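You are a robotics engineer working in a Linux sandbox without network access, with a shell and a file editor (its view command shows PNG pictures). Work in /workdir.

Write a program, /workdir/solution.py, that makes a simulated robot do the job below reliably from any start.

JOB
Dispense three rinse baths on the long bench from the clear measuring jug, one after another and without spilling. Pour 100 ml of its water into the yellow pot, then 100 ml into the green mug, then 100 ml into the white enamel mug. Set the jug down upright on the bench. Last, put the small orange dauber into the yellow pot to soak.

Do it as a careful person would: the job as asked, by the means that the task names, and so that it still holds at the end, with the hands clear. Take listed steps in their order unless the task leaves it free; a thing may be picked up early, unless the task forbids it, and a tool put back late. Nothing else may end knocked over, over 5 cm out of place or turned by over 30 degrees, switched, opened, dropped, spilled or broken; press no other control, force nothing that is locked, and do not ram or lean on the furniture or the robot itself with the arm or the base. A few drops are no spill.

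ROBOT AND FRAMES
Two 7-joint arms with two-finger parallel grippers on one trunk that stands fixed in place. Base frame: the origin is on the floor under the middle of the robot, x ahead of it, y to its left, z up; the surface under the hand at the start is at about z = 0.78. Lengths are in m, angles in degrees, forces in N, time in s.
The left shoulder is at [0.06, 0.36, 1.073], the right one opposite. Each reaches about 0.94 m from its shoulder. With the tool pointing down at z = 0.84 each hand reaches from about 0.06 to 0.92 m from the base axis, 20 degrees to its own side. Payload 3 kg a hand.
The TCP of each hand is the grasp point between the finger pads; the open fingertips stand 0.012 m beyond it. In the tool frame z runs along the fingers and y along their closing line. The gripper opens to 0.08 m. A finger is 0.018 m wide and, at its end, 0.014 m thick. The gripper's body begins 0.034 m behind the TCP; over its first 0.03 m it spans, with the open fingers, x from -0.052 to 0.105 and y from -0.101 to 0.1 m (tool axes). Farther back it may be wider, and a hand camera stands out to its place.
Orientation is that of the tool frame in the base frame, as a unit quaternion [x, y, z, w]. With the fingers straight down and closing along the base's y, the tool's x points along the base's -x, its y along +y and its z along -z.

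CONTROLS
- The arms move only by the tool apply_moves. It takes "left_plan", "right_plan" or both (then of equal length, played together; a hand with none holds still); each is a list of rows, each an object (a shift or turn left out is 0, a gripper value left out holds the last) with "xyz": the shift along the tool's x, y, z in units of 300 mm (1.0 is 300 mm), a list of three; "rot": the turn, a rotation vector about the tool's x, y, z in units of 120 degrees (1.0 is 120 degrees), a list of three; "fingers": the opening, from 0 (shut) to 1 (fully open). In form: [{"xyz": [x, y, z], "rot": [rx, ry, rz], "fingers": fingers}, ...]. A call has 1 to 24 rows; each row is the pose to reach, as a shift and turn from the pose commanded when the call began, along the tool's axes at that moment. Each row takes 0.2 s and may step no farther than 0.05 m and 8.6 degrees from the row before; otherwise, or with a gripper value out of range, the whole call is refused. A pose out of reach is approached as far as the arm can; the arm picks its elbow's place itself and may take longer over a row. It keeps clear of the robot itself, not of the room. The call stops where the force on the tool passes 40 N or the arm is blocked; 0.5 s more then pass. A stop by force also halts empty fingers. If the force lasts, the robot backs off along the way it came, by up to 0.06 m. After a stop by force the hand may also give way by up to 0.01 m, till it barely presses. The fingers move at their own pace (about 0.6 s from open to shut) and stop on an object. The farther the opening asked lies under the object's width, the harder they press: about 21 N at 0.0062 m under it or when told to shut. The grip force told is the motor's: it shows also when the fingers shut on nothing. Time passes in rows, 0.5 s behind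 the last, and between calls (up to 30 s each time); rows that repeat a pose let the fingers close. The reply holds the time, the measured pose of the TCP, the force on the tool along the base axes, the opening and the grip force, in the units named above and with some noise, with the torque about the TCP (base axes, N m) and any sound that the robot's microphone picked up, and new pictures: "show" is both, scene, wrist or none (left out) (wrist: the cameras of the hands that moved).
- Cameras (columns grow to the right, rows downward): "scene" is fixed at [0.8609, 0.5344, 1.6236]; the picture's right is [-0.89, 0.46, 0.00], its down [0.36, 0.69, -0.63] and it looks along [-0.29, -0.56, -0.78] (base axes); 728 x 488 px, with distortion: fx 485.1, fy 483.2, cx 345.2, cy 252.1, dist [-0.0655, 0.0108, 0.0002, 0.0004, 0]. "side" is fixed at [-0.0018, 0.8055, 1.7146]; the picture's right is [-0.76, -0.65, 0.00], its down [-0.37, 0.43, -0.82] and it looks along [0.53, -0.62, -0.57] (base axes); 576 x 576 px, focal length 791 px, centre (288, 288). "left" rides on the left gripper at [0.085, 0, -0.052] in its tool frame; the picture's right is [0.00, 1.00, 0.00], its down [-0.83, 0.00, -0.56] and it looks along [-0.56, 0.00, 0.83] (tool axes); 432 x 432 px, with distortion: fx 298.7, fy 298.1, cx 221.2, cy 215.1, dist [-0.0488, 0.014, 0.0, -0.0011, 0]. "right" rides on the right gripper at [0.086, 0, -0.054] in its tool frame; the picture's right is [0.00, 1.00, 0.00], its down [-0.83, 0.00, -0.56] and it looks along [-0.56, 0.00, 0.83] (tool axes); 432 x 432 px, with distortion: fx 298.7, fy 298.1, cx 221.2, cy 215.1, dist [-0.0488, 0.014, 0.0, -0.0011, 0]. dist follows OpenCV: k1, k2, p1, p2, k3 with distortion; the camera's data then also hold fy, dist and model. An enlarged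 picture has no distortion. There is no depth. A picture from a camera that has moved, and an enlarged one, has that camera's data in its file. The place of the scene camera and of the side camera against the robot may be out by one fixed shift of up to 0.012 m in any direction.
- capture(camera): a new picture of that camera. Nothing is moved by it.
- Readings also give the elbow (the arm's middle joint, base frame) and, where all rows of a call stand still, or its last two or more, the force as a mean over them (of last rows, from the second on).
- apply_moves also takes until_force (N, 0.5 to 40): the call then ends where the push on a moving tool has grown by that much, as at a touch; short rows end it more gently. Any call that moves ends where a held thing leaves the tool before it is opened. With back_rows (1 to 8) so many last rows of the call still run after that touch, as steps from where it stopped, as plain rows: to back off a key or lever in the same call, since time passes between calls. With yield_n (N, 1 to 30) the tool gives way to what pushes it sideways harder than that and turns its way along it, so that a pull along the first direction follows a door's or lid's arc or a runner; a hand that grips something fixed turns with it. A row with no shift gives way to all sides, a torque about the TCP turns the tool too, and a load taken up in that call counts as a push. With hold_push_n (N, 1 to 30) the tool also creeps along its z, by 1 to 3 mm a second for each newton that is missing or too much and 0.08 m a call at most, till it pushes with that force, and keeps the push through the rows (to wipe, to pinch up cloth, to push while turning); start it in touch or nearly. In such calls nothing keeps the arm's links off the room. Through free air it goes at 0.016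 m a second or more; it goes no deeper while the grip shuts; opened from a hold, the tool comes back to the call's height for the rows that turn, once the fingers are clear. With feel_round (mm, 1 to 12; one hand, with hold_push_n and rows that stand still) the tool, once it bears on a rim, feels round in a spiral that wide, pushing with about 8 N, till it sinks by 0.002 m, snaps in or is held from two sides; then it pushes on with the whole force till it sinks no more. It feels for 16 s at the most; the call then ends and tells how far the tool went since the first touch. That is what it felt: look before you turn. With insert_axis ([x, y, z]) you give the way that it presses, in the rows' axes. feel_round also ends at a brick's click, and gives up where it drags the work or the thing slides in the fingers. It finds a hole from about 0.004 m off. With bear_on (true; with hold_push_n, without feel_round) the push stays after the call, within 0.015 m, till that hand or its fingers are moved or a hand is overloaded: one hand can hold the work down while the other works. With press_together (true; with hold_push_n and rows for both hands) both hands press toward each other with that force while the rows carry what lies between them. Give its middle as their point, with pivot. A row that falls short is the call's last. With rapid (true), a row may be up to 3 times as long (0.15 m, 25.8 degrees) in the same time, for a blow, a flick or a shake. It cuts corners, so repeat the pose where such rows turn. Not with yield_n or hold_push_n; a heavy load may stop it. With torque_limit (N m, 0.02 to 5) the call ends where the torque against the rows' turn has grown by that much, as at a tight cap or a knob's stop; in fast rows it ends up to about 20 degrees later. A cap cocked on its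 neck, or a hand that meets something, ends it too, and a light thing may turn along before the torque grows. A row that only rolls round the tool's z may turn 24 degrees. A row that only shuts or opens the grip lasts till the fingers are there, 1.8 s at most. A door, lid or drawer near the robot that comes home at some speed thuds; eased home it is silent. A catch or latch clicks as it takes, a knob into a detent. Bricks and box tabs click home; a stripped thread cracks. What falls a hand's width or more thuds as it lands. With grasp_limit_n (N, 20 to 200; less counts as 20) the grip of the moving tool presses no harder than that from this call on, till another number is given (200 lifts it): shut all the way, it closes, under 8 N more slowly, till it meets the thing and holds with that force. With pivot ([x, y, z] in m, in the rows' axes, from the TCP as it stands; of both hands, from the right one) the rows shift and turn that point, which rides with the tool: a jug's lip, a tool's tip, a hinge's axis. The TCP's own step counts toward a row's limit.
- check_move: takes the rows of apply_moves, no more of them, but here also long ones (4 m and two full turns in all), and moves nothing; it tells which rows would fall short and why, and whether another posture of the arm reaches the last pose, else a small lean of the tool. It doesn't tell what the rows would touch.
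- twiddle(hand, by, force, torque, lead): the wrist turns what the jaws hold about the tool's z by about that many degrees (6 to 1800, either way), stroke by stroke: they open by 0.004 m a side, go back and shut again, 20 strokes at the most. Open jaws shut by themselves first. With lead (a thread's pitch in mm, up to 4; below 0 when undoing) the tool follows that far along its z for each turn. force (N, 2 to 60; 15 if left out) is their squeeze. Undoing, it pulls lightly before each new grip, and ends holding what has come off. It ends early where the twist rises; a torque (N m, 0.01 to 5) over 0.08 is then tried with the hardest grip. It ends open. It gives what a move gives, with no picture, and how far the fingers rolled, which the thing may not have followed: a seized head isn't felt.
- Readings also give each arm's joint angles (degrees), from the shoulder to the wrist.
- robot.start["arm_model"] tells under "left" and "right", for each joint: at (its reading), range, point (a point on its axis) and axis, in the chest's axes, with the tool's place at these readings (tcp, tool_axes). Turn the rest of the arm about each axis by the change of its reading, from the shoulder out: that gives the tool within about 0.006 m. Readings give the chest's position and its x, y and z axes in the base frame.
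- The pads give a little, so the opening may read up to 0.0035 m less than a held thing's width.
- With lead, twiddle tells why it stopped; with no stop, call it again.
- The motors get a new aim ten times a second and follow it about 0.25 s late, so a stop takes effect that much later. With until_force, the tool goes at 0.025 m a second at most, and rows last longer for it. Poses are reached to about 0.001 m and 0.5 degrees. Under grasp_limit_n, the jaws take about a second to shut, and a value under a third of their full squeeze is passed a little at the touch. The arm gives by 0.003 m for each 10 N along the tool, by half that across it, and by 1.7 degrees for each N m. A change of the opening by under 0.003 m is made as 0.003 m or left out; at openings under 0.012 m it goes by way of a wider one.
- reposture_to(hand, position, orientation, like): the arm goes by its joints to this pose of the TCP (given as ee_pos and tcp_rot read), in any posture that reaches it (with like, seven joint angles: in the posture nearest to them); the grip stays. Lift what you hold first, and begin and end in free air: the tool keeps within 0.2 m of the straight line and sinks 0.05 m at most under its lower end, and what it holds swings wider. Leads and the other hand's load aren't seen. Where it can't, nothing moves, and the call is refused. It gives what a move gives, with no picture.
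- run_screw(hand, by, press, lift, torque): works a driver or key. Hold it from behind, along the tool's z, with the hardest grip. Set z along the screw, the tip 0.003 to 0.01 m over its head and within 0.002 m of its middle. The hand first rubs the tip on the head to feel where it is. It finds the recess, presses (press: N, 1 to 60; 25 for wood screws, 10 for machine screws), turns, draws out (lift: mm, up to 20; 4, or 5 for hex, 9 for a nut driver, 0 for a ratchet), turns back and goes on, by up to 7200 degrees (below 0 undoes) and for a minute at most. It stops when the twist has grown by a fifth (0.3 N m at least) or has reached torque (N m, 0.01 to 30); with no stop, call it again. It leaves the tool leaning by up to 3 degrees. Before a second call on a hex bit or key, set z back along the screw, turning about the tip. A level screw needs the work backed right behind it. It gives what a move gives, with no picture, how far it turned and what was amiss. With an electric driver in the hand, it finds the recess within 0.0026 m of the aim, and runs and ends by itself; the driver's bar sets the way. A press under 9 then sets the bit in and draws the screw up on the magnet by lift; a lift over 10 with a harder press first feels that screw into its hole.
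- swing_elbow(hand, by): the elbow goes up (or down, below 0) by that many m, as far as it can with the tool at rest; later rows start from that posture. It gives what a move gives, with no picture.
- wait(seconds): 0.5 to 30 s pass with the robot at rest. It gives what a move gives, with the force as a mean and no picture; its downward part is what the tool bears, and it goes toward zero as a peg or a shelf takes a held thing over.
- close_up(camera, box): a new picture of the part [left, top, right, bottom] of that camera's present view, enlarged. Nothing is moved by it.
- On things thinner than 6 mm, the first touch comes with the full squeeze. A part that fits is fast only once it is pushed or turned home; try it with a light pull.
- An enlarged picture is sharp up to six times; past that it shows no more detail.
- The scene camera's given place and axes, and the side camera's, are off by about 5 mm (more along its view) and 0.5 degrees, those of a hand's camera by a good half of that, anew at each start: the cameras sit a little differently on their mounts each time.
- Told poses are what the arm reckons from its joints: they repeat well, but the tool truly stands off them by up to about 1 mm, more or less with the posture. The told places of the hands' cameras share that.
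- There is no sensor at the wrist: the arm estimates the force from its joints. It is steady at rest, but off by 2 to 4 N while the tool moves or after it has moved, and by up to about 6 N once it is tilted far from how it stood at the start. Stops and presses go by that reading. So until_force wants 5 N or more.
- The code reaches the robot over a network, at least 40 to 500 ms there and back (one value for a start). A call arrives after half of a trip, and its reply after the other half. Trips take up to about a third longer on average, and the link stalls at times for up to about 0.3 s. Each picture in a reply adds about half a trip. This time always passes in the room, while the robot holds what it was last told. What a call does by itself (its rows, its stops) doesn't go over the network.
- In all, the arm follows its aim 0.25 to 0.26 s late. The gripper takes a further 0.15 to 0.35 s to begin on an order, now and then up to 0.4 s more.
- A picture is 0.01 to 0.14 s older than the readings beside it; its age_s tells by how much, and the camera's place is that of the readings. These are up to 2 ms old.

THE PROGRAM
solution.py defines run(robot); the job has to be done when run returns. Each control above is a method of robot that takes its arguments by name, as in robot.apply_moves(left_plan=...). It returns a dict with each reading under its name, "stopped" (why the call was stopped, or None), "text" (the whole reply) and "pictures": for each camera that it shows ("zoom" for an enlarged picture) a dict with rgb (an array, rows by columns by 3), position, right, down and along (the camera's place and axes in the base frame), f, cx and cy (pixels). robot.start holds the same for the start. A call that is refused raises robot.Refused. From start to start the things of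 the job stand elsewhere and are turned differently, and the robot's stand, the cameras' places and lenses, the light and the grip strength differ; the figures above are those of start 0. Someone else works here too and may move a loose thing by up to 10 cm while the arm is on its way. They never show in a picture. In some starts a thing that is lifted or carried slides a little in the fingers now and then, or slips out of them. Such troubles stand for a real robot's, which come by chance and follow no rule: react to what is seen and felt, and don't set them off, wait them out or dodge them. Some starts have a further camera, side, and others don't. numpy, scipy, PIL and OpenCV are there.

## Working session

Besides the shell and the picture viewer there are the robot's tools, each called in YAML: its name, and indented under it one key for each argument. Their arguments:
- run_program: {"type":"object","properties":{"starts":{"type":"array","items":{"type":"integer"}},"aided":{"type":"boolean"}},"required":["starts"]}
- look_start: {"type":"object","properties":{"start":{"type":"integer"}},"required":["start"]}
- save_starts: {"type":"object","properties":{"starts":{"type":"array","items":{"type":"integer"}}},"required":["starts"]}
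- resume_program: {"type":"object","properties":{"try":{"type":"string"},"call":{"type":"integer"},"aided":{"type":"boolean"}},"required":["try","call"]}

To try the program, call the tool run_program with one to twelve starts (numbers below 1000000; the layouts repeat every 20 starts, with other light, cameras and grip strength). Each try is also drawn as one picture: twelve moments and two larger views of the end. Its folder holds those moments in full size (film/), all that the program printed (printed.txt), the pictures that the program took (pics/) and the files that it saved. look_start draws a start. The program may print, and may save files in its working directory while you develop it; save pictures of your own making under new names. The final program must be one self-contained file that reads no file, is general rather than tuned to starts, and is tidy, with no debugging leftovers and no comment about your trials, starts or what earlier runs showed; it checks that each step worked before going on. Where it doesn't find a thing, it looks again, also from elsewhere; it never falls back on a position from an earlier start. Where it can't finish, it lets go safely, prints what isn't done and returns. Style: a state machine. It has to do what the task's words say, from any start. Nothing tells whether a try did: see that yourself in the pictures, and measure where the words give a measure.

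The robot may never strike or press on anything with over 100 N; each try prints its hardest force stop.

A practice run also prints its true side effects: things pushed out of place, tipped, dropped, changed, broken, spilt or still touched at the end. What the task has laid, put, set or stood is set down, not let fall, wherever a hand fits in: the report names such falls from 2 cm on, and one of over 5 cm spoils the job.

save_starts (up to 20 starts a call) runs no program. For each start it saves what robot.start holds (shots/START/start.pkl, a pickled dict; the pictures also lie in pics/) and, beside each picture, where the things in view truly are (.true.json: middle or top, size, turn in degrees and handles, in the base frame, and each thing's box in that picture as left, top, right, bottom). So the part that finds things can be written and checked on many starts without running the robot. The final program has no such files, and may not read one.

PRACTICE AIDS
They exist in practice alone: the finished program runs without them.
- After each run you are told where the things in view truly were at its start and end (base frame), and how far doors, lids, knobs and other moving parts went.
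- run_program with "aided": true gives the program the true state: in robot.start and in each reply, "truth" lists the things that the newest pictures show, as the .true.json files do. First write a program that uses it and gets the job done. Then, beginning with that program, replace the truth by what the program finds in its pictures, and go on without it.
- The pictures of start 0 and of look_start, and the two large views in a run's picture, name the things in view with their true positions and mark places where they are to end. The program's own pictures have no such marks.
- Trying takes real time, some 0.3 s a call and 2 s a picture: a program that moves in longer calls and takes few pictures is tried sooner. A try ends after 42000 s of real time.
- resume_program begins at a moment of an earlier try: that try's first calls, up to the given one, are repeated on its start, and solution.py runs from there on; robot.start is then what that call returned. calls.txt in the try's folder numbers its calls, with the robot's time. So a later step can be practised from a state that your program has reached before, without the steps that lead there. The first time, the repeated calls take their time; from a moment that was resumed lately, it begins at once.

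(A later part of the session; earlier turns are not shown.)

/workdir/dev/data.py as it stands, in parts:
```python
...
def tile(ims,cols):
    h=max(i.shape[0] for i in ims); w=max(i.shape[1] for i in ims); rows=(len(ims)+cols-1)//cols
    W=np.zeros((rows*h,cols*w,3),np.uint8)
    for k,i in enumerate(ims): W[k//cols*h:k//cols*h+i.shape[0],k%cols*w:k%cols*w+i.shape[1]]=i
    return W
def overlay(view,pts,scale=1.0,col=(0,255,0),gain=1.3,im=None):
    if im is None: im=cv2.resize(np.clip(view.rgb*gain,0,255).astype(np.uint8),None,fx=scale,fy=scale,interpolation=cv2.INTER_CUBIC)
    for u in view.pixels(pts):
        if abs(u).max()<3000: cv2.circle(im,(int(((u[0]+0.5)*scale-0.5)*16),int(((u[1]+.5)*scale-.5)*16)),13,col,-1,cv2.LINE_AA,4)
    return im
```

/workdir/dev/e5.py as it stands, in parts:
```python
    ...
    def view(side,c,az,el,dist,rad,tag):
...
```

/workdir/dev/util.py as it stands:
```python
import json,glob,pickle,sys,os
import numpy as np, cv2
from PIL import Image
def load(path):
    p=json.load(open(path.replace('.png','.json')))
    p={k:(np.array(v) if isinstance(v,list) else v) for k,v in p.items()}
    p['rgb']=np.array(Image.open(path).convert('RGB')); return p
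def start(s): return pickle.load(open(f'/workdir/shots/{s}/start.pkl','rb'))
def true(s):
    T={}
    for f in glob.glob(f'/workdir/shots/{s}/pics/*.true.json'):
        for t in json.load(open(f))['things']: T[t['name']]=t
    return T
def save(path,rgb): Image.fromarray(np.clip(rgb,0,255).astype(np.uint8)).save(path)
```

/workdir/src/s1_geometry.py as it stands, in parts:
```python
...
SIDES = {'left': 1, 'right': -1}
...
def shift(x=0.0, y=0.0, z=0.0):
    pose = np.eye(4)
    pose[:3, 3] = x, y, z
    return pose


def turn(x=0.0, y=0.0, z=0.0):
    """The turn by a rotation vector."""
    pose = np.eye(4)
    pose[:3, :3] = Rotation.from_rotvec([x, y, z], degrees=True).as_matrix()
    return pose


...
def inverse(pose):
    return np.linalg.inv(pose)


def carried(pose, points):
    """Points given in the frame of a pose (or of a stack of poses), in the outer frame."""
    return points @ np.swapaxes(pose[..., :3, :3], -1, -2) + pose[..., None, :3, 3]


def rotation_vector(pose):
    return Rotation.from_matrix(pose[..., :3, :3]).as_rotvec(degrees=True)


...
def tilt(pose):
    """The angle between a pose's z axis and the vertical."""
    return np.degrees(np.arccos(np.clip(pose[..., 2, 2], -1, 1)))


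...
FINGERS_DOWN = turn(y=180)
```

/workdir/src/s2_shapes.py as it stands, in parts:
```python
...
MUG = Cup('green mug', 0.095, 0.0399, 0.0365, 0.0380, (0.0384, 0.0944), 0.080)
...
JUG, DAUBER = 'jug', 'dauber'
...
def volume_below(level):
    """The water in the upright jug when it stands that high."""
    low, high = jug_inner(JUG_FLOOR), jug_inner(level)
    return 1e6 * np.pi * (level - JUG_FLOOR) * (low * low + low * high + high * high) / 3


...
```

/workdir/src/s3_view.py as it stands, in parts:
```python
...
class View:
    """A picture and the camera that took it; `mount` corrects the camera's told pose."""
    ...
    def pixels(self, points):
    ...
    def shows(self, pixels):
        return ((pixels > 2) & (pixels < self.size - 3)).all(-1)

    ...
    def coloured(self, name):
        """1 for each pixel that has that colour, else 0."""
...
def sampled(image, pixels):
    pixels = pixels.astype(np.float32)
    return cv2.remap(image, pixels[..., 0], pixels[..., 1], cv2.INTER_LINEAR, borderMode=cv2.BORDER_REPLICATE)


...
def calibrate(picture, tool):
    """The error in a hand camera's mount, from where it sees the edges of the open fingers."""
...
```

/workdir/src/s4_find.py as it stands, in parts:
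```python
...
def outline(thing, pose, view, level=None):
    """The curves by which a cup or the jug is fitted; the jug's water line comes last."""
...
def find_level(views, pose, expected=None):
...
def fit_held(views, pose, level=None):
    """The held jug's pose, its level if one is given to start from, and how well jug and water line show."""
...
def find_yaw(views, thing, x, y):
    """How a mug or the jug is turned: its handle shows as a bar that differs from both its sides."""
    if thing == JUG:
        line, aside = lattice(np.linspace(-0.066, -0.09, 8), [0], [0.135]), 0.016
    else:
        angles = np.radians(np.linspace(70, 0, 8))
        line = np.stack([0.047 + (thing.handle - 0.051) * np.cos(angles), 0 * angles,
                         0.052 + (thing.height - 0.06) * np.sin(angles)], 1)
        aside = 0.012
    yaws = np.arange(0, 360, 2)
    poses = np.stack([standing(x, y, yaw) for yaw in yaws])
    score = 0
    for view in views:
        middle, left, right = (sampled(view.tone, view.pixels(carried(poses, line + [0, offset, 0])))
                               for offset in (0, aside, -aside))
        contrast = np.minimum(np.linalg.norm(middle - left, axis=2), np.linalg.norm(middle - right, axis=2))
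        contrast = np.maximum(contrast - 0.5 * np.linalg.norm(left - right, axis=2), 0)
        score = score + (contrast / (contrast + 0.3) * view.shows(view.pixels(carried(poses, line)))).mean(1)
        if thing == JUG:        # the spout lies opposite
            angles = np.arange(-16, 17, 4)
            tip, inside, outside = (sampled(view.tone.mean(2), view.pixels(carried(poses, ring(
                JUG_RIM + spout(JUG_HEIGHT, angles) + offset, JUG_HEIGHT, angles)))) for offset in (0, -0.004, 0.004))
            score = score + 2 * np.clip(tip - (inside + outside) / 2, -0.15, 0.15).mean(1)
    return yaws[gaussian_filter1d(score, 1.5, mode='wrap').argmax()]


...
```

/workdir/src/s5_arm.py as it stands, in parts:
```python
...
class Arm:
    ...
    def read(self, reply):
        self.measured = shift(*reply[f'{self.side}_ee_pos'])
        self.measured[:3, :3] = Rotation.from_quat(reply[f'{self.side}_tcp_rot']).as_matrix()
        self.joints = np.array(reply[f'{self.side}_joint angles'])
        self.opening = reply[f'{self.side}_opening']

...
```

```bash
cd /workdir; cat src/s5_arm.py dev/e7.py dev/build.py dev/data.py
```

```text
from s2_shapes import *  # BUILD-DROP


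# ---------------------------------------------------------------- the arms

ROW_SHIFT, ROW_TURN, MAX_ROWS = 0.3, 120, 24       # the units of a row, and the rows in a call
LINK_RADIUS = 0.08


class Stopped(Exception):
    """A move did not get to its end."""


def sweep(start, goals, fractions, long_way=False):
    """Poses on the straight way from start to each goal, turning about the vertical one way or the other."""
    begin, ends = Rotation.from_matrix(start[:3, :3]), Rotation.from_matrix(goals[:, :3, :3])
    change = (ends * begin.inv()).as_quat()
    spin = wrapped(2 * np.degrees(np.arctan2(change[:, 2], change[:, 3])))
    lean = (begin.inv() * Rotation.from_rotvec(-spin[:, None] * UP, degrees=True) * ends).as_rotvec()
    spin = spin - np.copysign(360, spin) * long_way
    poses = np.tile(np.eye(4), (len(goals), len(fractions), 1, 1))
    for k, part in enumerate(fractions):
        spun = Rotation.from_rotvec(part * spin[:, None] * UP, degrees=True)
        poses[:, k, :3, :3] = (spun * begin * Rotation.from_rotvec(part * lean)).as_matrix()
        poses[:, k, :3, 3] = start[:3, 3] + part * (goals[:, :3, 3] - start[:3, 3])
    return poses


def eased(rows):
    """Fractions of a move, one for each row, that start and end gently."""
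    return (1 - np.cos(np.linspace(0, np.pi, rows + 1)[1:])) / 2


class Chain:
    """The kinematics of one arm, for many postures at once."""

    def __init__(self, model, chest):
        self.zero = np.array(model['at'])
        self.points = np.array(model['point']) + chest
        self.axes = unit(np.array(model['axis']))
        self.crossing = np.cross(np.eye(3), self.axes[:, None])
        self.tool = framed(np.array(model['tcp']) + chest, *np.array(model['tool_axes']))
        self.limits = np.array(model['range'], float)
        self.limits[3] = 26, 168        # the controller neither stretches nor folds the elbow further

    def forward(self, joints):
        """The tool's pose, and a point on each joint's axis with that axis."""
        link = np.tile(np.eye(4), (len(joints), 1, 1))
        points, axes = np.empty((2, len(joints), 7, 3))
        for i, angle in enumerate(np.radians(joints - self.zero).T[:, :, None, None]):
            points[:, i] = link[:, :3, :3] @ self.points[i] + link[:, :3, 3]
            axes[:, i] = link[:, :3, :3] @ self.axes[i]
            move = np.tile(np.eye(4), (len(joints), 1, 1))
            cross = self.crossing[i]
            move[:, :3, :3] += np.sin(angle) * cross + (1 - np.cos(angle)) * (cross @ cross)
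            move[:, :3, 3] = self.points[i] - move[:, :3, :3] @ self.points[i]
            link = link @ move
        return link @ self.tool, points, axes

    def follow(self, joints, paths):
        """Track paths by the least joint motion, as the arm does: postures, links and the worst miss."""
        joints = np.tile(joints, (len(paths), 1))
        postures, links, miss = [], [], np.zeros(len(paths))
        for goals in np.swapaxes(paths, 0, 1):
            for _ in range(4):
                tool, points, axes = self.forward(joints)
                twist = goals[:, :3, :3] @ np.swapaxes(tool[:, :3, :3], 1, 2)
                twist = (twist - np.swapaxes(twist, 1, 2))[:, [2, 0, 1], [1, 2, 0]] / 2
                error = np.hstack([goals[:, :3, 3] - tool[:, :3, 3], 0.3 * twist])
                effect = np.concatenate([np.cross(axes, tool[:, None, :3, 3] - points), 0.3 * axes], 2)
                step = effect @ np.linalg.solve(np.swapaxes(effect, 1, 2) @ effect + 2e-4 * np.eye(6), error[..., None])
                joints = joints + np.clip(np.degrees(step[..., 0]), -25, 25)
            miss = np.maximum(miss, np.linalg.norm(error, axis=1))
            postures.append(joints)
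            links.append(np.stack([points[:, 3], (points[:, 3] + points[:, 5]) / 2, points[:, 5], points[:, 6]], 1))
        return np.stack(postures, 1), np.stack(links, 1), miss


class Arm:
    """One arm. `pose` is where the tool has been told to be, `measured` where it says it is."""

    def __init__(self, robot, side, room):
        self.robot, self.side, self.room = robot, side, room
        self.chain = Chain(robot.start['arm_model'][side], np.array(robot.start['chest position']))
        self.shoulder = self.chain.points[0]
        self.read(robot.start)
        self.pose = self.measured

    def read(self, reply):
        self.measured = shift(*reply[f'{self.side}_ee_pos'])
        self.measured[:3, :3] = Rotation.from_quat(reply[f'{self.side}_tcp_rot']).as_matrix()
        self.joints = np.array(reply[f'{self.side}_joint angles'])
        self.opening = reply[f'{self.side}_opening']

    def plan(self, poses, **fingers):
        rows, last = [], np.zeros(3)
        for step in inverse(self.pose) @ np.asarray(poses):
            vector = rotation_vector(step)
            if np.linalg.norm(vector - last) > 180:     # keep turning on past a half turn
                vector = vector - 360 * unit(vector)
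            rows.append(dict(xyz=(step[:3, 3] / ROW_SHIFT).tolist(), rot=(vector / ROW_TURN).tolist(), **fingers))
            last = vector
        return {f'{self.side}_plan': rows}

    def play(self, poses, opening=None, **options):
        """Run through the poses, one a row."""
        fingers = {} if opening is None else {'fingers': float(np.clip(opening / MAX_OPENING, 0, 1))}
        for first in range(0, len(poses), MAX_ROWS):
            part = poses[first:first + MAX_ROWS]
            reply = self.robot.apply_moves(**self.plan(part, **fingers), **options)
            self.read(reply)
            short = f'{self.side} hand out of reach' in reply['text']
            self.pose = self.measured if reply['stopped'] or short else part[-1]
            if reply['stopped'] or short:
                raise Stopped(reply['stopped'] or 'out of reach')

    def glide(self, goal, long_way=False, step=0.04, swing=7.5, **options):
        """Go straight to the goal, by no more than that step and swing in a row."""
        start = self.pose
        probe = sweep(start, goal[None], [0.01], long_way)[0, 0]
        rows = 50 * np.pi * max(np.linalg.norm(probe[:3, 3] - start[:3, 3]) / step,
                                np.linalg.norm(rotation_vector(inverse(start) @ probe)) / swing)
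        calls = int(rows // MAX_ROWS) + 1
        for call in range(calls):
            fractions = (call + eased(int(rows / calls) + 1)) / calls
            self.play(sweep(start, goal[None], fractions, long_way)[0], **options)

    def set_fingers(self, opening):
        self.play([self.pose], opening)
        self.rest(0.5)

    def rest(self, seconds):
        self.read(self.robot.wait(seconds=seconds))

    def rate(self, errands, load=None, without=(), margin=0.006):
        """Rate errands: rows of tool poses, each begun by a straight way from here to its first pose.

        Gives the cost of each (infinite where it cannot be done), whether its first turn goes the long
        way round, and its whole path. `load` holds points of a carried thing, in the tool frame.
        """
        ways = [sweep(self.pose, errands[:, 0], np.arange(1, 10) / 10, long_way) for long_way in (False, True)]
        paths = np.concatenate([np.concatenate([way, errands], 1) for way in ways])
        postures, links, miss = self.chain.follow(self.joints, paths)
        slack = np.minimum(postures - self.chain.limits[:, 0], self.chain.limits[:, 1] - postures)[:, 1:].min((1, 2))
        sound = (miss < 0.004) & (slack > 2)
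        hull = HAND_HULL if load is None else np.vstack([HAND_HULL, load])
        gap = np.full(len(paths), -1.0)
        if sound.any():
            gap[sound] = np.minimum(self.room.gap(carried(paths[sound, 1:], hull), without).min((1, 2)),
                                    self.room.gap(links[sound, 1:]).min((1, 2)) - LINK_RADIUS)
        travel = np.abs(np.diff(postures, axis=1)).max(2).sum(1)
        cost = travel / 300 + 3 * np.exp(-np.maximum(slack, 0) / 10) + 3 * np.exp(-np.maximum(gap, 0) / 0.01)
        cost = np.where(gap > margin, cost, np.inf).reshape(2, -1)
        long_way = cost.argmin(0)
        return cost.min(0), long_way.astype(bool), paths.reshape(2, *cost.shape[1:], -1, 4, 4)[long_way, range(len(errands))]

    def accepts(self, path):
        """Whether the robot itself finds that it can follow the path."""
        picks = np.unique(np.linspace(0, len(path) - 1, MAX_ROWS).round().astype(int))
        return 'fall short' not in self.robot.check_move(**self.plan(path[picks]))['text']

    def choose(self, errands, costs=0.0, **options):
        """The best errand that can be done: its index and the way round to it, or None."""
        ratings, long_way, paths = self.rate(np.asarray(errands), **options)
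        ratings = ratings + costs
        for index in np.argsort(ratings)[:8]:
            if np.isfinite(ratings[index]) and self.accepts(paths[index]):
                return index, long_way[index]
        return None
CAMERA=framed([0.0862,0,-0.0535],[0,1,0],[-0.8266,0,-0.5628],[-0.5628,0,0.8266])
def looking(eye,target,downward):
    along=unit(np.subtract(target,eye)); down=unit(downward-along*(along@downward))
    return framed(eye,np.cross(down,along),down,along)@inverse(CAMERA)
def run(robot):
    import time
    st=robot.start; room=Room(find_bench([View(st['pictures'][s],np.eye(4)) for s in SIDES])); print('edge',room.edge)
    A={s:Arm(robot,s,room) for s in SIDES}
    T={t['name']:t for t in st['truth']}
    def go(s,goal):
        a=A[s]; t=time.process_time(); c=a.choose([[goal]],margin=-1e-1); print(s,c,round(time.process_time()-t,2),a.rate(np.array([[goal]]))[0])
        if c is None: print(robot.check_move(**a.plan([goal]))['text'][:300]); return
        a.glide(goal,c[1]); print(a.joints)
    def shoot(s,names):
        rep=robot.capture(camera=s); v=View(rep['pictures'][s],np.eye(4))
        for n,r in names:
            if n not in T: continue
            c=np.array(T[n]['centre']); uv=v.pixels(c); h=r*v.scale(c)
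            if v.shows(uv): robot.close_up(camera=s,box=[int(x) for x in np.clip(np.r_[uv-h,uv+h],0,432)])
    for s,g in SIDES.items():
        eye=np.array([room.middle+0.02,0.17*g,1.35]); go(s,looking(eye,[room.middle+0.04,0.08*g,0.8],(A[s].shoulder-eye)*[1,1,0]))
    robot.wait(seconds=0.5)
    for s in SIDES: shoot(s,[('measuring jug',0.125),('mug',0.09)] if s=='left' else [('measuring jug',0.125),('enamel mug',0.09)])
    for s,g in SIDES.items():
        eye=np.array([min(0.34,room.edge+0.04),0.52*g,1.28]); go(s,looking(eye,[room.middle,0.02*g,0.82],UP))
    robot.wait(seconds=0.5)
    for s in SIDES: shoot(s,[('enamel mug',0.09)] if s=='right' else [('yellow pot',0.09)])
    robot.capture(camera='scene')
import sys,glob
parts=sorted(glob.glob('/workdir/src/s[0-9]*.py'))
skip=[a[1:] for a in sys.argv[1:] if a.startswith('-')]
txt=''.join(''.join(l for l in open(p) if 'BUILD-DROP' not in l) for p in parts if not any(k in p for k in skip))
for f in sys.argv[1:]:
    if not f.startswith('-'): txt+='\n\n'+open(f).read()
open('/workdir/solution.py','w').write(txt); compile(txt,'solution.py','exec'); print(len(txt.split('\n')),'lines')
import sys; sys.path[:0]=['/workdir/src','/workdir/dev']
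from util import *
from s2_shapes import *
def runs(): return sorted([d for d in glob.glob('/workdir/runs/01[012]_start*')],key=lambda d:int(d.split('start')[-1])%20)
def pics(d): return [(os.path.basename(f)[4:-4],load(f)) for f in sorted(glob.glob(d+'/pics/*.png'))]
def places(T):
    out={}
    for key,n,off,flip in ((POT,'yellow pot',0,0),(MUG,'mug',0.019,0),(ENAMEL,'enamel mug',0.016,0),(JUG,'measuring jug',0.0137,180),(DAUBER,'mask dauber',0,0)):
        if n not in T: continue
        t=T[n]; a=np.radians(t['yaw']); c=np.array(t['centre'][:2])-off*np.array([np.cos(a),np.sin(a)]); out[key]=standing(*c,t['yaw']+flip)
    return out
def tile(ims,cols):
    h=max(i.shape[0] for i in ims); w=max(i.shape[1] for i in ims); rows=(len(ims)+cols-1)//cols
    W=np.zeros((rows*h,cols*w,3),np.uint8)
    for k,i in enumerate(ims): W[k//cols*h:k//cols*h+i.shape[0],k%cols*w:k%cols*w+i.shape[1]]=i
    return W
def overlay(view,pts,scale=1.0,col=(0,255,0),gain=1.3,im=None):
    if im is None: im=cv2.resize(np.clip(view.rgb*gain,0,255).astype(np.uint8),None,fx=scale,fy=scale,interpolation=cv2.INTER_CUBIC)
    for u in view.pixels(pts):
        if abs(u).max()<3000: cv2.circle(im,(int(((u[0]+0.5)*scale-0.5)*16),int(((u[1]+.5)*scale-.5)*16)),13,col,-1,cv2.LINE_AA,4)
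    return im
```

```bash
cd /workdir; cat dev/util.py dev/t_find.py dev/t_find2.py dev/t_handle.py; ls runs/006_start0 runs/006_start0/pics; cat runs/006_start0/calls.txt | cut -c1-200 | head -80; cat runs/006_start0/printed.txt | cut -c1-250 | head -60
```

```text
import json,glob,pickle,sys,os
import numpy as np, cv2
from PIL import Image
def load(path):
    p=json.load(open(path.replace('.png','.json')))
    p={k:(np.array(v) if isinstance(v,list) else v) for k,v in p.items()}
    p['rgb']=np.array(Image.open(path).convert('RGB')); return p
def start(s): return pickle.load(open(f'/workdir/shots/{s}/start.pkl','rb'))
def true(s):
    T={}
    for f in glob.glob(f'/workdir/shots/{s}/pics/*.true.json'):
        for t in json.load(open(f))['things']: T[t['name']]=t
    return T
def save(path,rgb): Image.fromarray(np.clip(rgb,0,255).astype(np.uint8)).save(path)
from data import *
from s4_find import *
import time
def tool_of(st,k): return shift(*st[k+'_ee_pos'])@turn(*Rotation.from_quat(st[k+'_tcp_rot']).as_rotvec(degrees=True))
R={}; nm=lambda t:getattr(t,'name',t)
def rec(k,s,*v): R.setdefault(k,[]).append((s,*v))
for d in runs():
    s=int(d.split('start')[-1]); P=pics(d); pl=places(true(s)); st=start(s); room=Room(find_bench([View(st['pictures'][k]) for k in SIDES]))
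    M={k:calibrate(st['pictures'][k],tool_of(st,k)) for k in SIDES}
    mk=lambda:[View(p,M[n],n) for n,p in P[4:] if n in SIDES]+[View(st['pictures'][k],M[k],k) for k in SIDES]
    V=mk(); err=lambda T,th:1000*np.linalg.norm((T-pl[th])[:2,3])
    for th in (*CUPS,JUG):
        x,y,sc=find_rim(V[:2],th,room); yaw=0 if th==POT else find_yaw(V[:2],th,x,y); T,q=fit_standing(V[:2],th,standing(x,y,yaw)); room.things[th]=T
        rec(('first',nm(th)),s,err(T,th),0 if th==POT else abs(wrapped(heading(T)-heading(pl[th]))),q)
    t=time.time(); S=fit_swivels(V,room.things); M={k:M[k]@S[k] for k in M}; V=mk(); rec('swivel',s,*[np.linalg.norm(rotation_vector(S[k])) for k in S],time.time()-t)
    for th in (*CUPS,JUG):
        for name,vs in (('top',V[:2]),('pL',V[2:3]),('pR',V[3:4])):
            T,q=fit_standing(vs,th,room.things[th]); rec((name,nm(th)),s,err(T,th),find_rim(vs,th,room,pl[th])[2].max(),q)
            if name=='top': room.things[th]=T
    for name,vs in (('top',V[:2]),('pL',V[2:3]),('pR',V[3:4])):
        T,sc=find_dauber(vs,room); rec((name,'dauber'),s,*((err(T,DAUBER),tilt(T),sc.max()) if T is not None else (999,0,0)))
    print(s,[round(volume_below(find_level(vs,room.things[JUG]))) for vs in (V[:2],V[:1],V[1:2])],end='; ')
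print()
for k,v in R.items():
    v=np.array(v); print(k,' | '.join(' '.join('%.2f'%x for x in np.percentile(v[:,i],[0,50,90,100])) for i in (1,2,3)),'worst',int(v[v[:,1].argmax(),0]),int(v[v[:,2].argmax(),0]))
print([(v,round(brim_tilt(v),1)) for v in (500,450,405,350,300,250,230,200,150,100,50,25)])
from data import *
from s4_find import *
def tool_of(st,k): return shift(*st[k+'_ee_pos'])@turn(*Rotation.from_quat(st[k+'_tcp_rot']).as_rotvec(degrees=True))
ims=[]; E=[]
for d in runs():
    s=int(d.split('start')[-1]); P=pics(d); pl=places(true(s)); st=start(s); room=Room(find_bench([View(st['pictures'][k]) for k in SIDES]))
    M={k:calibrate(st['pictures'][k],tool_of(st,k)) for k in SIDES}
    mk=lambda:[View(p,M[n],n) for n,p in P[4:] if n in SIDES]+[View(st['pictures'][k],M[k],k) for k in SIDES]
    V=mk(); S=fit_swivels(V,pl); M={k:M[k]@S[k] for k in M}; V=mk()
    E.append([[1000*(fit_standing([v],th,pl[th])[0]-pl[th])[:2,3] for th in (*CUPS,JUG)] for v in V[:4]])
    yaw=find_yaw(V[:2],MUG,*pl[MUG][:2,3])
    if abs(wrapped(yaw-heading(pl[MUG])))>6:
        a=np.radians(np.linspace(70,0,8)); line=np.stack([0.047+0.029*np.cos(a),0*a,0.052+0.035*np.sin(a)],1)
        for v in V[:2]:
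            im=overlay(v,carried(pl[MUG],line),3); im=overlay(v,carried(standing(*pl[MUG][:2,3],yaw),line),3,(255,0,0),im=im); u=(v.pixels(pl[MUG][:3,3]+[0,0,0.06])*3).astype(int)
            ims.append(np.pad(im,((200,200),(200,200),(0,0)))[u[1]+20:u[1]+380,u[0]+20:u[0]+380])
E=np.array(E); print('mean by view,thing'); print(np.round(np.median(E,0),1).reshape(4,-1)); print('sd'); print(np.round(E.std(0),1).reshape(4,-1)); print('sd of common part',np.round(E.mean(2).std(0),1).ravel())
save('m.png',tile(ims,4))
from data import *
from s4_find import *
def tool_of(st,k): return shift(*st[k+'_ee_pos'])@turn(*Rotation.from_quat(st[k+'_tcp_rot']).as_rotvec(degrees=True))
st=start(0); M={k:calibrate(st['pictures'][k],tool_of(st,k)) for k in SIDES}
D='../runs/007_start0/pics/'
V=[View(load(D+n+'_zoom.png'),M[c]) for n,c in zip(['008','013','019','024','030','035','107','113'],['left']*6+['right']*2)]
for v,c in zip(V,[0]*6+[1]*2): v.cam=c; v.own=False
own=View(load('../runs/006_start0/pics/010_left.png'),M['left']); own.cam=0; own.own=True; V.append(own)
def sides(eye,r0,k,zs):
    a0=np.degrees(np.arctan2(eye[1],eye[0])); da=np.degrees(np.arccos(np.clip((r0+k*eye[2])/np.hypot(*eye[:2]),-1,1)))
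    return [ring(r0+k*zs,zs,a0+s*da) for s in (1,-1)]
def tube(line,eye,t,w):
    tan=unit(np.gradient(line,axis=0)); n=np.cross(tan,[0,1,0]); v=line-eye; mn,mb=v[:,1],-(v*n).sum(1); nrm=np.hypot(t*mn,w*mb)
    off=(t*t*mn/nrm)[:,None]*n+(w*w*mb/nrm)[:,None]*[0,1,0]; return [line+off,line-off]
N='x y yaw R zr A w rw zw rb ro0 ko hx0 hx1 hz0 hz1 t w2 tt ox oy oyaw'.split()
x0=[0.7657,0.1265,100,0.0585,0.145,0.0115,12.3,0.0514,0.0565,0.048,0.0498,0.065,-0.0935,-0.0955,0.134,0.1345,0.0052,0.0105,0.0055,0,0,0]+[0]*6
sd=[0.003,0.003,1,0.001,0.001,0.001,1,0.001,0.002,0.001,0.001,0.01,0.003,0.003,0.003,0.003,0.002,0.002,0.002,0.002,0.002,1]+[0.3]*6
def model(x,view):
    p=dict(zip(N,x)); T=standing(p['x'],p['y'],p['yaw'])
    if view.own: T=T@nudge([p['ox'],p['oy'],0,0,0,p['oyaw']])
    piv=view.pose@shift(0,0.035,0.09); T=piv@turn(*-x[len(N)+3*view.cam:][:3])@inverse(piv)@T
    eye=carried(inverse(T),view.eye[None])[0]; a=np.arange(-180,180,3.); a0=np.degrees(np.arctan2(eye[1],eye[0]))
    C=[(ring(p['R']+p['A']*np.exp(-0.5*(a/p['w'])**2),p['zr'],a),True),(ring(p['rw'],p['zw'],a[::2]),False),(ring(p['rb'],0.0044,a0+np.linspace(-63,63,24)),False)]
    C+=[(c,False) for c in sides(eye,p['ro0'],p['ko'],np.linspace(0.06,0.11,10))]
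    bar=np.stack([np.linspace(p['hx0'],p['hx1'],12),np.zeros(12),np.linspace(0.045,0.112,12)],1); top=np.stack([np.linspace(-0.064,-0.082,8),np.zeros(8),np.linspace(p['hz0'],p['hz1'],8)],1)
    C+=[(c,False) for c in tube(bar,eye,p['t'],p['w2'])+tube(top,eye,p['tt'],p['w2'])]
    return [(carried(T,c),r) for c,r in C]
x,sup=fit_edges(V,model,x0,sd,[0.0015,0.001,0.001,0.0007,0.0007,0.0005,0.0005,0.0004,0.0004])
print({n:round(float(a),5) for n,a in zip(N,x)},np.round(x[len(N):],2)); print(np.round(sup,2))
save('m.png',tile([overlay(v,np.vstack([c for c,r in model(x,v)]),1.3) for v in V],3))
p=dict(zip(N,x)); ims=[]
for v in (V[4],V[5],V[8]):
    T=standing(p['x'],p['y'],p['yaw'])
    if v.own: T=T@nudge([p['ox'],p['oy'],0,0,0,p['oyaw']])
    piv=v.pose@shift(0,0.035,0.09); T=piv@turn(*-x[len(N):][:3])@inverse(piv)@T
    X,Z=np.meshgrid(np.arange(-0.11,-0.04,0.0002),np.arange(0.16,-0.01,-0.0002)); P=np.stack([X,0*X,Z],-1)
    im=np.clip((sampled(v.rgb,v.pixels(carried(T,P))).astype(float)-30)*3,0,255).astype(np.uint8)
    for gx in range(0,350,50): im[::6,gx]=(0,255,0)
    for gz in range(0,850,50): im[gz,::6]=(0,255,0)
    ims.append(im)
save('m.png',tile(ims,3))
runs/006_start0:
calls.txt
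film
film.png
pics
printed.txt
solution.py

runs/006_start0/pics:
000_left.json
000_left.png
000_right.json
000_right.png
000_scene.json
000_scene.png
000_side.json
000_side.png
002_right.json
002_right.png
010_left.json
010_left.png
015_left.json
015_left.png
019_left.json
019_left.png
022_zoom.json
022_zoom.png
026_zoom.json
026_zoom.png
030_zoom.json
030_zoom.png
033_zoom.json
033_zoom.png
037_zoom.json
037_zoom.png
041_zoom.json
041_zoom.png
044_zoom.json
044_zoom.png
048_zoom.json
048_zoom.png
052_zoom.json
052_zoom.png
055_zoom.json
055_zoom.png
058_left.json
058_left.png
059_right.json
059_right.png
060_left.json
060_left.png
063_left.json
063_left.png
064_right.json
064_right.png
1 1.6 s apply_moves
2 4.5 s apply_moves
3 6.5 s apply_moves
4 7.6 s apply_moves
5 9.6 s apply_moves
6 11.2 s apply_moves
7 12.8 s wait
8 12.9 s capture
9 13.8 s apply_moves
10 15.2 s apply_moves
11 19.5 s apply_moves
12 19.6 s capture
13 25.0 s apply_moves
14 25.9 s apply_moves
15 30.5 s apply_moves
16 33.5 s apply_moves
17 33.6 s close_up
18 36.1 s wait
19 37.7 s apply_moves
20 37.8 s close_up
21 40.3 s wait
22 41.7 s apply_moves
23 41.8 s close_up
24 44.4 s wait
25 45.7 s apply_moves
26 45.8 s close_up
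27 48.4 s wait
28 49.8 s apply_moves
29 49.9 s close_up
30 52.5 s wait
31 54.0 s apply_moves
32 54.0 s close_up
33 56.6 s wait
34 58.2 s apply_moves
35 58.2 s close_up
36 60.8 s wait
37 62.2 s apply_moves
38 62.2 s close_up
39 64.8 s wait
40 66.4 s apply_moves
41 66.4 s close_up
42 69.1 s wait
43 70.7 s apply_moves
44 70.7 s close_up
45 73.3 s wait
46 73.3 s capture
47 73.4 s capture
48 79.0 s apply_moves
49 81.6 s wait
50 81.7 s capture
51 81.7 s capture
ee_pos=[0.4854, -0.1731, 1.0073] force=[-0.7, -0.5, -0.9] ft_torque=[-0.15, 0.0, -0.01] opening=0.0799 grip_force=0.0 joint angles=[52.3, -17.5, -33.4, 151.1, 43.0, 29.8, -92.4]
ee_pos=[0.7783, 0.0523, 0.8967] force=[0.0, -0.5, -0.1] ft_torque=[-0.12, -0.04, 0.1] opening=0.0799 grip_force=0.0 joint angles=[19.9, 56.4, 5.9, 57.0, -5.3, 66.9, 35.3] ([0.768, 0.113, 0.852], -80.0, 0, [0.78, 0.925], [[0.781, 0.033, 0.86]])
F=[0.18, -0.83, -0.58] T=[-0.05, -0.06, 0.07] o=0.0485 g=21.4 ([0.767, 0.113, 0.852], -80.0, 0, [0.78, 0.925], [[0.781, 0.034, 0.86]])
0.01 F=[0.1, -1.2, -5.9] T=[-0.39, -0.13, 0.05] o=0.0479 g=20.2 ([0.768, 0.111, 0.857], -80.0, 3, [0.779, 0.934], [[0.782, 0.033, 0.868]])
0.03 F=[1.8, -2.3, -6.9] T=[-0.22, 0.1, 0.01] o=0.0479 g=20.2 ([0.769, 0.112, 0.879], -80.0, 3, [0.802, 0.956], [[0.783, 0.033, 0.89]])
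0.12 F=[0.3, 0.0, -6.3] T=[-0.35, -0.09, -0.02] o=0.0479 g=19.9 ([0.768, 0.111, 0.969], -80.0, 3, [0.892, 1.046], [[0.782, 0.033, 0.98]])
ee_pos=[0.6725, -0.0163, 1.0188] force=[0.5, -1.9, -4.4] ft_torque=[0.0, -0.37, -0.01] opening=0.0479 grip_force=20.3 joint angles=[33.5, 33.5, -2.5, 78.2, 1.4, 68.2, 105.4] ([0.615, 0.0, 0.971], -16.0, 3, [0.894, 1.047], [[0.692, -0.021, 0.982]])
ee_pos=[0.6248, -0.0023, 0.98] force=[5.6, 0.8, 4.9] ft_torque=[-0.01, 0.38, -0.24] opening=0.0482 grip_force=20.3 joint angles=[76.1, 25.4, -42.8, 125.0, 6.8, -2.2, 110.0] ([0.611, 0.002, 0.905], -15.0, 43, [0.792, 1.017], [[0.662, -0.013, 0.965]])
46 F=[0.47, 0.5, -4.69] T=[0.1, -0.18, -0.05] o=0.0479 g=20.5 ([0.61, 0.001, 0.908], -15.0, 48, [0.795, 1.021], [[0.657, -0.012, 0.972]]) []
48 F=[0.47, 1.2, -6.11] T=[-0.04, -0.14, -0.12] o=0.0479 g=20.3 ([0.609, 0.001, 0.912], -15.0, 50, [0.799, 1.025], [[0.654, -0.011, 0.978]]) []
50 F=[1.7, 1.88, -6.09] T=[-0.11, -0.02, -0.07] o=0.0479 g=20.3 ([0.609, 0.001, 0.915], -15.0, 52, [0.802, 1.029], [[0.652, -0.01, 0.983]]) []
52 F=[0.19, 2.54, -6.34] T=[-0.16, -0.17, -0.23] o=0.0479 g=20.4 ([0.608, 0.002, 0.919], -16.0, 54, [0.806, 1.033], [[0.648, -0.009, 0.988]]) []
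54 F=[1.99, 1.5, -5.44] T=[-0.13, 0.0, -0.1] o=0.0479 g=20.3 ([0.607, 0.002, 0.923], -16.0, 56, [0.81, 1.036], [[0.645, -0.009, 0.994]]) []
56 F=[1.24, 1.11, -4.67] T=[-0.06, -0.04, -0.06] o=0.0479 g=20.0 ([0.607, 0.002, 0.928], -16.0, 58, [0.815, 1.04], [[0.642, -0.008, 1.0]]) []
58 F=[1.98, 1.8, -4.86] T=[0.0, -0.03, -0.22] o=0.0479 g=20.1 ([0.606, 0.002, 0.931], -16.0, 60, [0.819, 1.042], [[0.638, -0.007, 1.004]]) []
60 F=[0.94, 0.84, -5.1] T=[0.02, -0.12, -0.12] o=0.0479 g=19.8 ([0.604, 0.003, 0.935], -15.0, 62, [0.824, 1.046], [[0.634, -0.005, 1.009]]) []
62 F=[0.45, 1.39, -4.43] T=[-0.1, -0.09, -0.29] o=0.0479 g=20.7 ([0.603, 0.003, 0.938], -16.0, 64, [0.828, 1.048], [[0.631, -0.005, 1.014]]) []
64 F=[1.23, 2.45, -4.24] T=[-0.01, -0.02, -0.16] o=0.0479 g=19.9 ([0.601, 0.003, 0.942], -16.0, 66, [0.833, 1.051], [[0.626, -0.004, 1.018]]) []
{'measuring jug': {'name': 'measuring jug', 'centre': [0.601, 0.003, 0.942], 'size': [0.173, 0.12, 0.145], 'yaw': -16.0, 'tilt': 66, 'foot_top_z': [0.833, 1.051], 'handles': [[0.626, -0.004, 1.018]]}, 'yellow pot': {'name': 'yellow pot', 'centre': [0
ee_pos=[0.6734, -0.0163, 1.0186] force=[-0.6, -0.4, -1.9] ft_torque=[-0.15, -0.31, 0.09] opening=0.0479 grip_force=20.1 joint angles=[58.8, 39.6, -38.5, 77.2, 24.8, 71.5, 94.1] ([0.615, 0.0, 0.971], -15.0, 2, [0.895, 1.048], [[0.692, -0.021, 0.982]])
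```

View /workdir/start0/pics/000_scene.png

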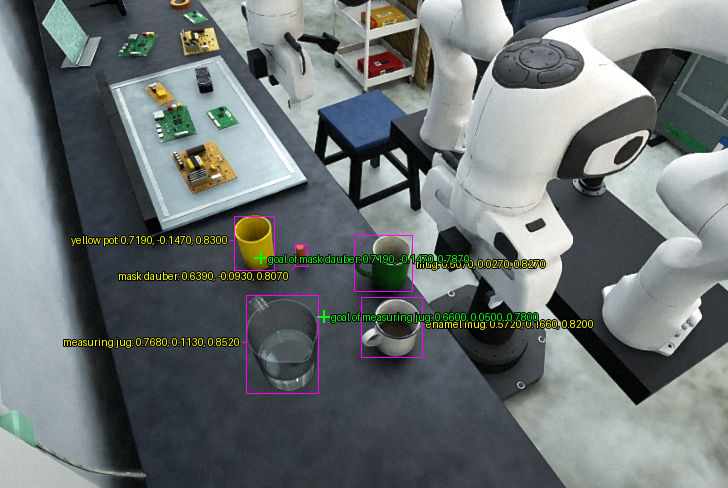

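```bash
cd /workdir; cat dev/mont.py; python3 dev/mont.py dev/m.png 3 520 runs/006_start0/pics/{010_left,015_left,019_left,058_left,063_left,059_right}.png; tail -60 runs/006_start0/solution.py
```

```text
import sys
from PIL import Image, ImageDraw
out=sys.argv[1]; cols=int(sys.argv[2]); sz=int(sys.argv[3]); fs=sys.argv[4:]
ims=[Image.open(f).convert('RGB') for f in fs]
rows=(len(ims)+cols-1)//cols
hh=max(int(im.height*sz/max(im.size)) for im in ims)
W=Image.new('RGB',(cols*sz,rows*hh))
for i,(im,f) in enumerate(zip(ims,fs)):
    s=sz/max(im.size); im=im.resize((int(im.width*s),int(im.height*s)),Image.LANCZOS)
    ImageDraw.Draw(im).text((3,3),'/'.join(f.split('/')[-3:]).replace('pics/','').replace('.png',''),fill=(255,255,0))
    W.paste(im,((i%cols)*sz,(i//cols)*hh))
W.save(out)
            P[i]=R@s.pt[i]+t; A[i]=R@s.ax[i]
            Ri=np.eye(3)+math.sin(d[i])*s.K[i]+(1-math.cos(d[i]))*s.K2[i]
            t=t+R@(s.pt[i]-Ri@s.pt[i]); R=R@Ri
        return R@s.tcp+t,R@s.R0,P,A
    def ik(s,p,R,q,n=60):
        q=np.array(q,float)
        for _ in range(n):
            p1,R1,P,A=s.fk(q)
            e=np.r_[p-p1,0.3*Rot.from_matrix(R@R1.T).as_rotvec()]
            if np.linalg.norm(e)<2e-4: break
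            J=np.vstack([np.cross(A,p1-P).T,0.3*A.T])
            dq=J.T@np.linalg.solve(J@J.T+1e-3*np.eye(6),e)
            q=np.clip(q+dq*min(1,0.3/max(abs(dq))),s.lim[:,0]+0.02,s.lim[:,1]-0.02)
        return q,np.linalg.norm(e)
def frame(z,x):
    z=unit(z); x=unit(np.asarray(x,float)-z*(z@np.asarray(x,float))); return np.stack([x,np.cross(z,x),z],1)
def brief(rep,side):
    return ' '.join(f"{k}={rep[side+'_'+k]}" for k in ('ee_pos','force','mean force','ft_torque','opening','grip_force','joint angles') if side+'_'+k in rep)
def extra(rep):
    return [l for l in rep['text'].split('\n') if not l.startswith(('left_','right_','chest','clock'))]
UP=np.array([0,0,1.])
def jug_truth(rep):
    J=truth(rep)['measuring jug']; a=np.radians(J['yaw']); h=np.array([np.cos(a),np.sin(a),0])
    o=np.array(J['centre'])-0.015*h; o[2]=0.78
    return o,h
def jt(rep):
    J=truth(rep).get('measuring jug')
    return J and (J['centre'],J['yaw'],J['tilt'],J['foot_top_z'],J['handles'])
def ft(rep,side):
    return f"F={rep.get(side+'_mean force',rep[side+'_force'])} T={rep[side+'_ft_torque']} o={rep[side+'_opening']} g={rep[side+'_grip_force']}"
def run(robot):
    L=Arm(robot,'left'); R=Arm(robot,'right')
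    T=truth(robot.start); pot=np.array([0.489,0.033,0.875])
    p,Rm=cam_pose(np.array([0.46,-0.27,1.0]),pot+[0.05,-0.0,0.01],UP)
    R.go([0.45,-0.3,1.15]); repR=R.go(p,Rm,show='wrist'); print(brief(repR,'right'))
    o,h=jug_truth(robot.start)
    g=o+0.077*h+0.117*UP; Rg=frame(-UP,np.cross(h,UP))
    L.go(g+[0,0,0.1],Rg)
    rep=L.go(g,step=0.015); print(brief(rep,'left'),jt(rep))
    rep=L.grip(0.0,1); rep=robot.wait(seconds=1); print(ft(rep,'left'),jt(rep))
    robot.capture(camera='left')
    for dz in (0.01,0.03,0.12):
        rep=L.go(g+[0,0,dz],step=0.01,ease=True); print(dz,ft(rep,'left'),jt(rep))
    robot.capture(camera='left')
    # jug frame: x toward the spout
    Rj=frame(UP,-h); Rjt=Rj.T@Rg; pjt=Rj.T@(g-o); lip=np.array([0.072,0,0.143])
    az=np.radians(165); d=np.array([np.cos(az),np.sin(az),0])
    def pose(th,lipw):
        Rw=frame(UP,d)@Rot.from_euler('y',th,degrees=True).as_matrix()
        return lipw+Rw@(pjt-lip),Rw@Rjt
    lw=pot-0.012*d+0.02*UP
    rep=L.go(*pose(0,lw+0.15*UP-0.03*d),step=0.02,turn=4,ease=True); print(brief(rep,'left'),jt(rep))
    rep=L.play([pose(42*s,lw+(1-s)*(0.15*UP-0.03*d)) for s in (1-np.cos(np.linspace(0,np.pi,21)[1:]))/2],show='wrist'); print(brief(rep,'left'),jt(rep))
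    for th in range(46,66,2):
        rep=L.go(*pose(th,lw),turn=0.5)
        z=zoom(robot,'right',repR['pictures']['right'],pot+[0.05,0,0.0],0.13)
        rep=robot.wait(seconds=2); print(th,ft(rep,'left'),jt(rep),extra(rep))
    robot.capture(camera='left'); print(truth(robot.capture(camera='right')))
    rep=L.play([pose(64*s,lw+min(1,(1-s)*1.0)**2*(0.15*UP-0.03*d)) for s in (1+np.cos(np.linspace(0,np.pi,25)[1:]))/2],show='wrist'); print(brief(rep,'left'),jt(rep))
    robot.wait(seconds=2); robot.capture(camera='left'); robot.capture(camera='right')
```

View /workdir/dev/m.png

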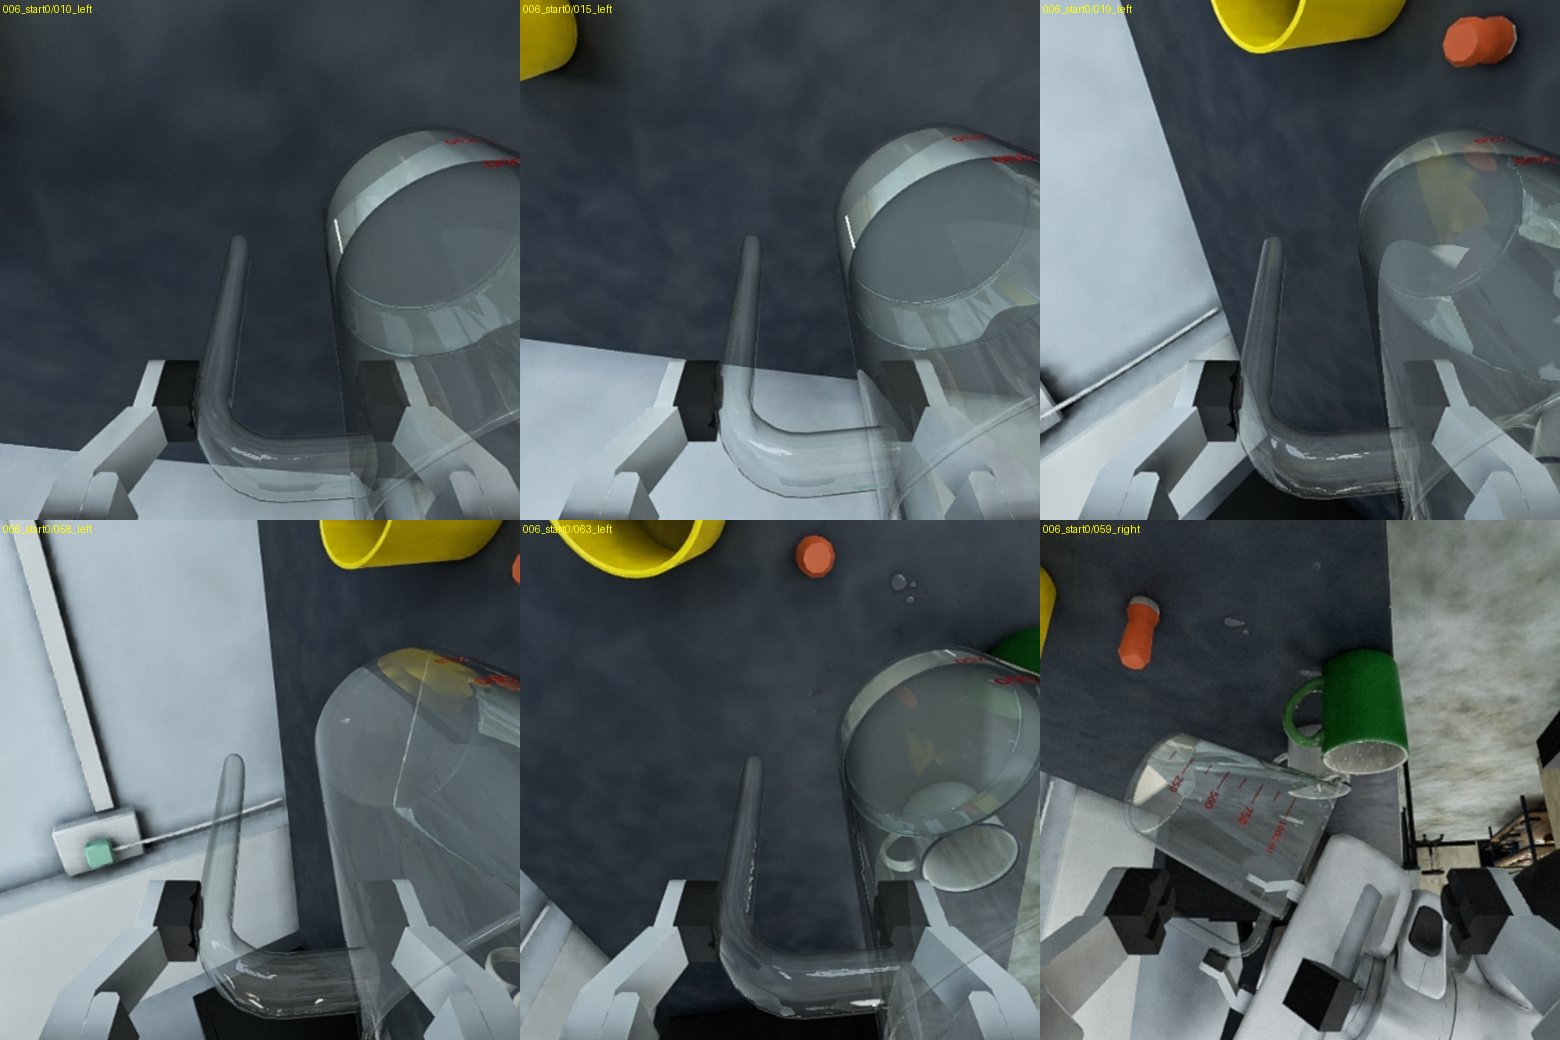

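```bash
cd /workdir; python3 - <<'E'
import re
p='src/s4_find.py'; s=open(p).read()
old=s[s.index("        score = score + (contrast / (contrast + 0.3) * view.shows"):s.index("        if thing == JUG:        # the spout")]
new='''        pixels = view.pixels(carried(poses, line))
        fitting = 1 if thing == JUG else sampled(view.coloured('green' if thing == MUG else 'pale'), pixels)
        score = score + (contrast / (contrast + 0.3) * (0.1 + 0.9 * fitting) * view.shows(pixels)).mean(1)
'''
s=s.replace(old,new); open(p,'w').write(s)
E
cd dev; python3 t_find.py | tail -24 | cut -c1-200 | grep -E "first|dauber"
cat > t_held.py <<'E'
from data import *
from s4_find import *
def tool_of(st,k): return shift(*st[k+'_ee_pos'])@turn(*Rotation.from_quat(st[k+'_tcp_rot']).as_rotvec(degrees=True))
st=start(0); M={k:calibrate(st['pictures'][k],tool_of(st,k)) for k in SIDES}
cam=inverse(tool_of(st,'left'))@View(st['pictures']['left']).told; print(np.round(cam,4))
ims=[]
for n in ('010','015','019','058','060','063'):
    v=View(load(f'../runs/006_start0/pics/{n}_left.png'),M['left']); tool=v.told@inverse(cam)
    grip=shift(-0.078,0,0.117)@turn(z=-90)@FINGERS_DOWN
    J0=tool@inverse(grip)
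    if v.pixels(J0[:3,3])[0]<216: grip=shift(-0.078,0,0.117)@turn(z=90)@FINGERS_DOWN; J0=tool@inverse(grip)
    J,_,q,_=fit_held([v],J0); lv=None; ql=0
    if tilt(J)<10:
        lv=find_level([v],J); J,lv,q,ql=fit_held([v],J,lv)
    d=inverse(J0@shift(-0.06,0,0.117))@J@shift(-0.06,0,0.117)
    print(n,'tilt',round(tilt(J),2),'d',np.round(1000*d[:3,3],1),np.round(rotation_vector(d),2),'q',round(q,2),round(ql,2),lv and round(volume_below(lv),1),'z',round(J[2,3],4))
    ims.append(overlay(v,np.vstack([c for c,r in outline(JUG,J,v,lv)]),1.25))
save('m.png',tile(ims,3))
E
python3 t_held.py; python3 - <<'E'
from util import *
print(sorted({t['foot_top_z'][0] for s in range(40) if s not in (25,32) for n,t in true(s).items() if n in('yellow pot','mug','measuring jug') and 'foot_top_z' in t}))
print(true(0)['yellow pot'])
E
```

```text
('first', 'yellow pot') 0.24 2.03 3.75 4.14 | 0.00 0.00 0.00 0.00 | 0.51 0.68 0.82 0.84 worst 33 20
('first', 'green mug') 0.61 2.15 3.86 4.05 | 0.00 2.00 5.00 11.00 | 0.63 0.71 0.78 0.82 worst 31 26
('first', 'enamel mug') 0.18 2.15 4.18 5.01 | 0.00 1.00 2.00 3.00 | 0.55 0.75 0.78 0.79 worst 28 23
('first', 'jug') 0.58 2.12 3.02 4.02 | 0.01 0.30 0.52 1.62 | 0.61 0.84 0.90 0.92 worst 38 20
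('top', 'dauber') 0.08 1.09 2.43 2.60 | 0.00 0.00 0.00 0.00 | 0.87 0.93 0.95 0.98 worst 22 20
('pL', 'dauber') 0.62 27.01 999.00 999.00 | 0.00 0.00 90.00 90.00 | 0.00 0.88 0.94 0.97 worst 27 21
('pR', 'dauber') 0.41 3.95 51.21 999.00 | 0.00 0.00 90.00 90.00 | 0.00 0.93 0.96 0.96 worst 23 20
[[-1.100e-03 -8.270e-01 -5.622e-01  8.510e-02]
 [ 1.000e+00 -4.000e-04 -1.300e-03 -1.000e-04]
 [ 8.000e-04 -5.622e-01  8.270e-01 -5.130e-02]
 [ 0.000e+00  0.000e+00  0.000e+00  1.000e+00]]
010 tilt 0.23 d [-0.9  1.1  0.1] [ 0.14  0.24 -0.86] q 0.74 0.64 403.0 z 0.7797
015 tilt 3.06 d [-0.4  2.  -1.5] [-0.14  2.9  -1.19] q 0.65 0.6 404.1 z 0.8954
019 tilt 43.43 d [-0.7  2.1 -0.7] [-0.85  2.22 -0.69] q 0.7 0 None z 0.8414
058 tilt 67.83 d [ 0.4 -0.3 -2.7] [ 0.18  4.01 -0.68] q 0.53 0 None z 0.8994
060 tilt 3.39 d [-0.5 -0.7 -1.6] [ 2.6   1.88 -2.65] q 0.63 0.46 188.5 z 0.8981
063 tilt 3.25 d [-0.4 -0.7 -1.7] [ 2.33  1.96 -2.78] q 0.63 0.49 189.6 z 0.8977
[0.78]
{'name': 'yellow pot', 'centre': [0.719, -0.147, 0.83], 'size': [0.076, 0.074, 0.1], 'yaw': 74.0, 'tilt': 0, 'foot_top_z': [0.78, 0.88]}
```

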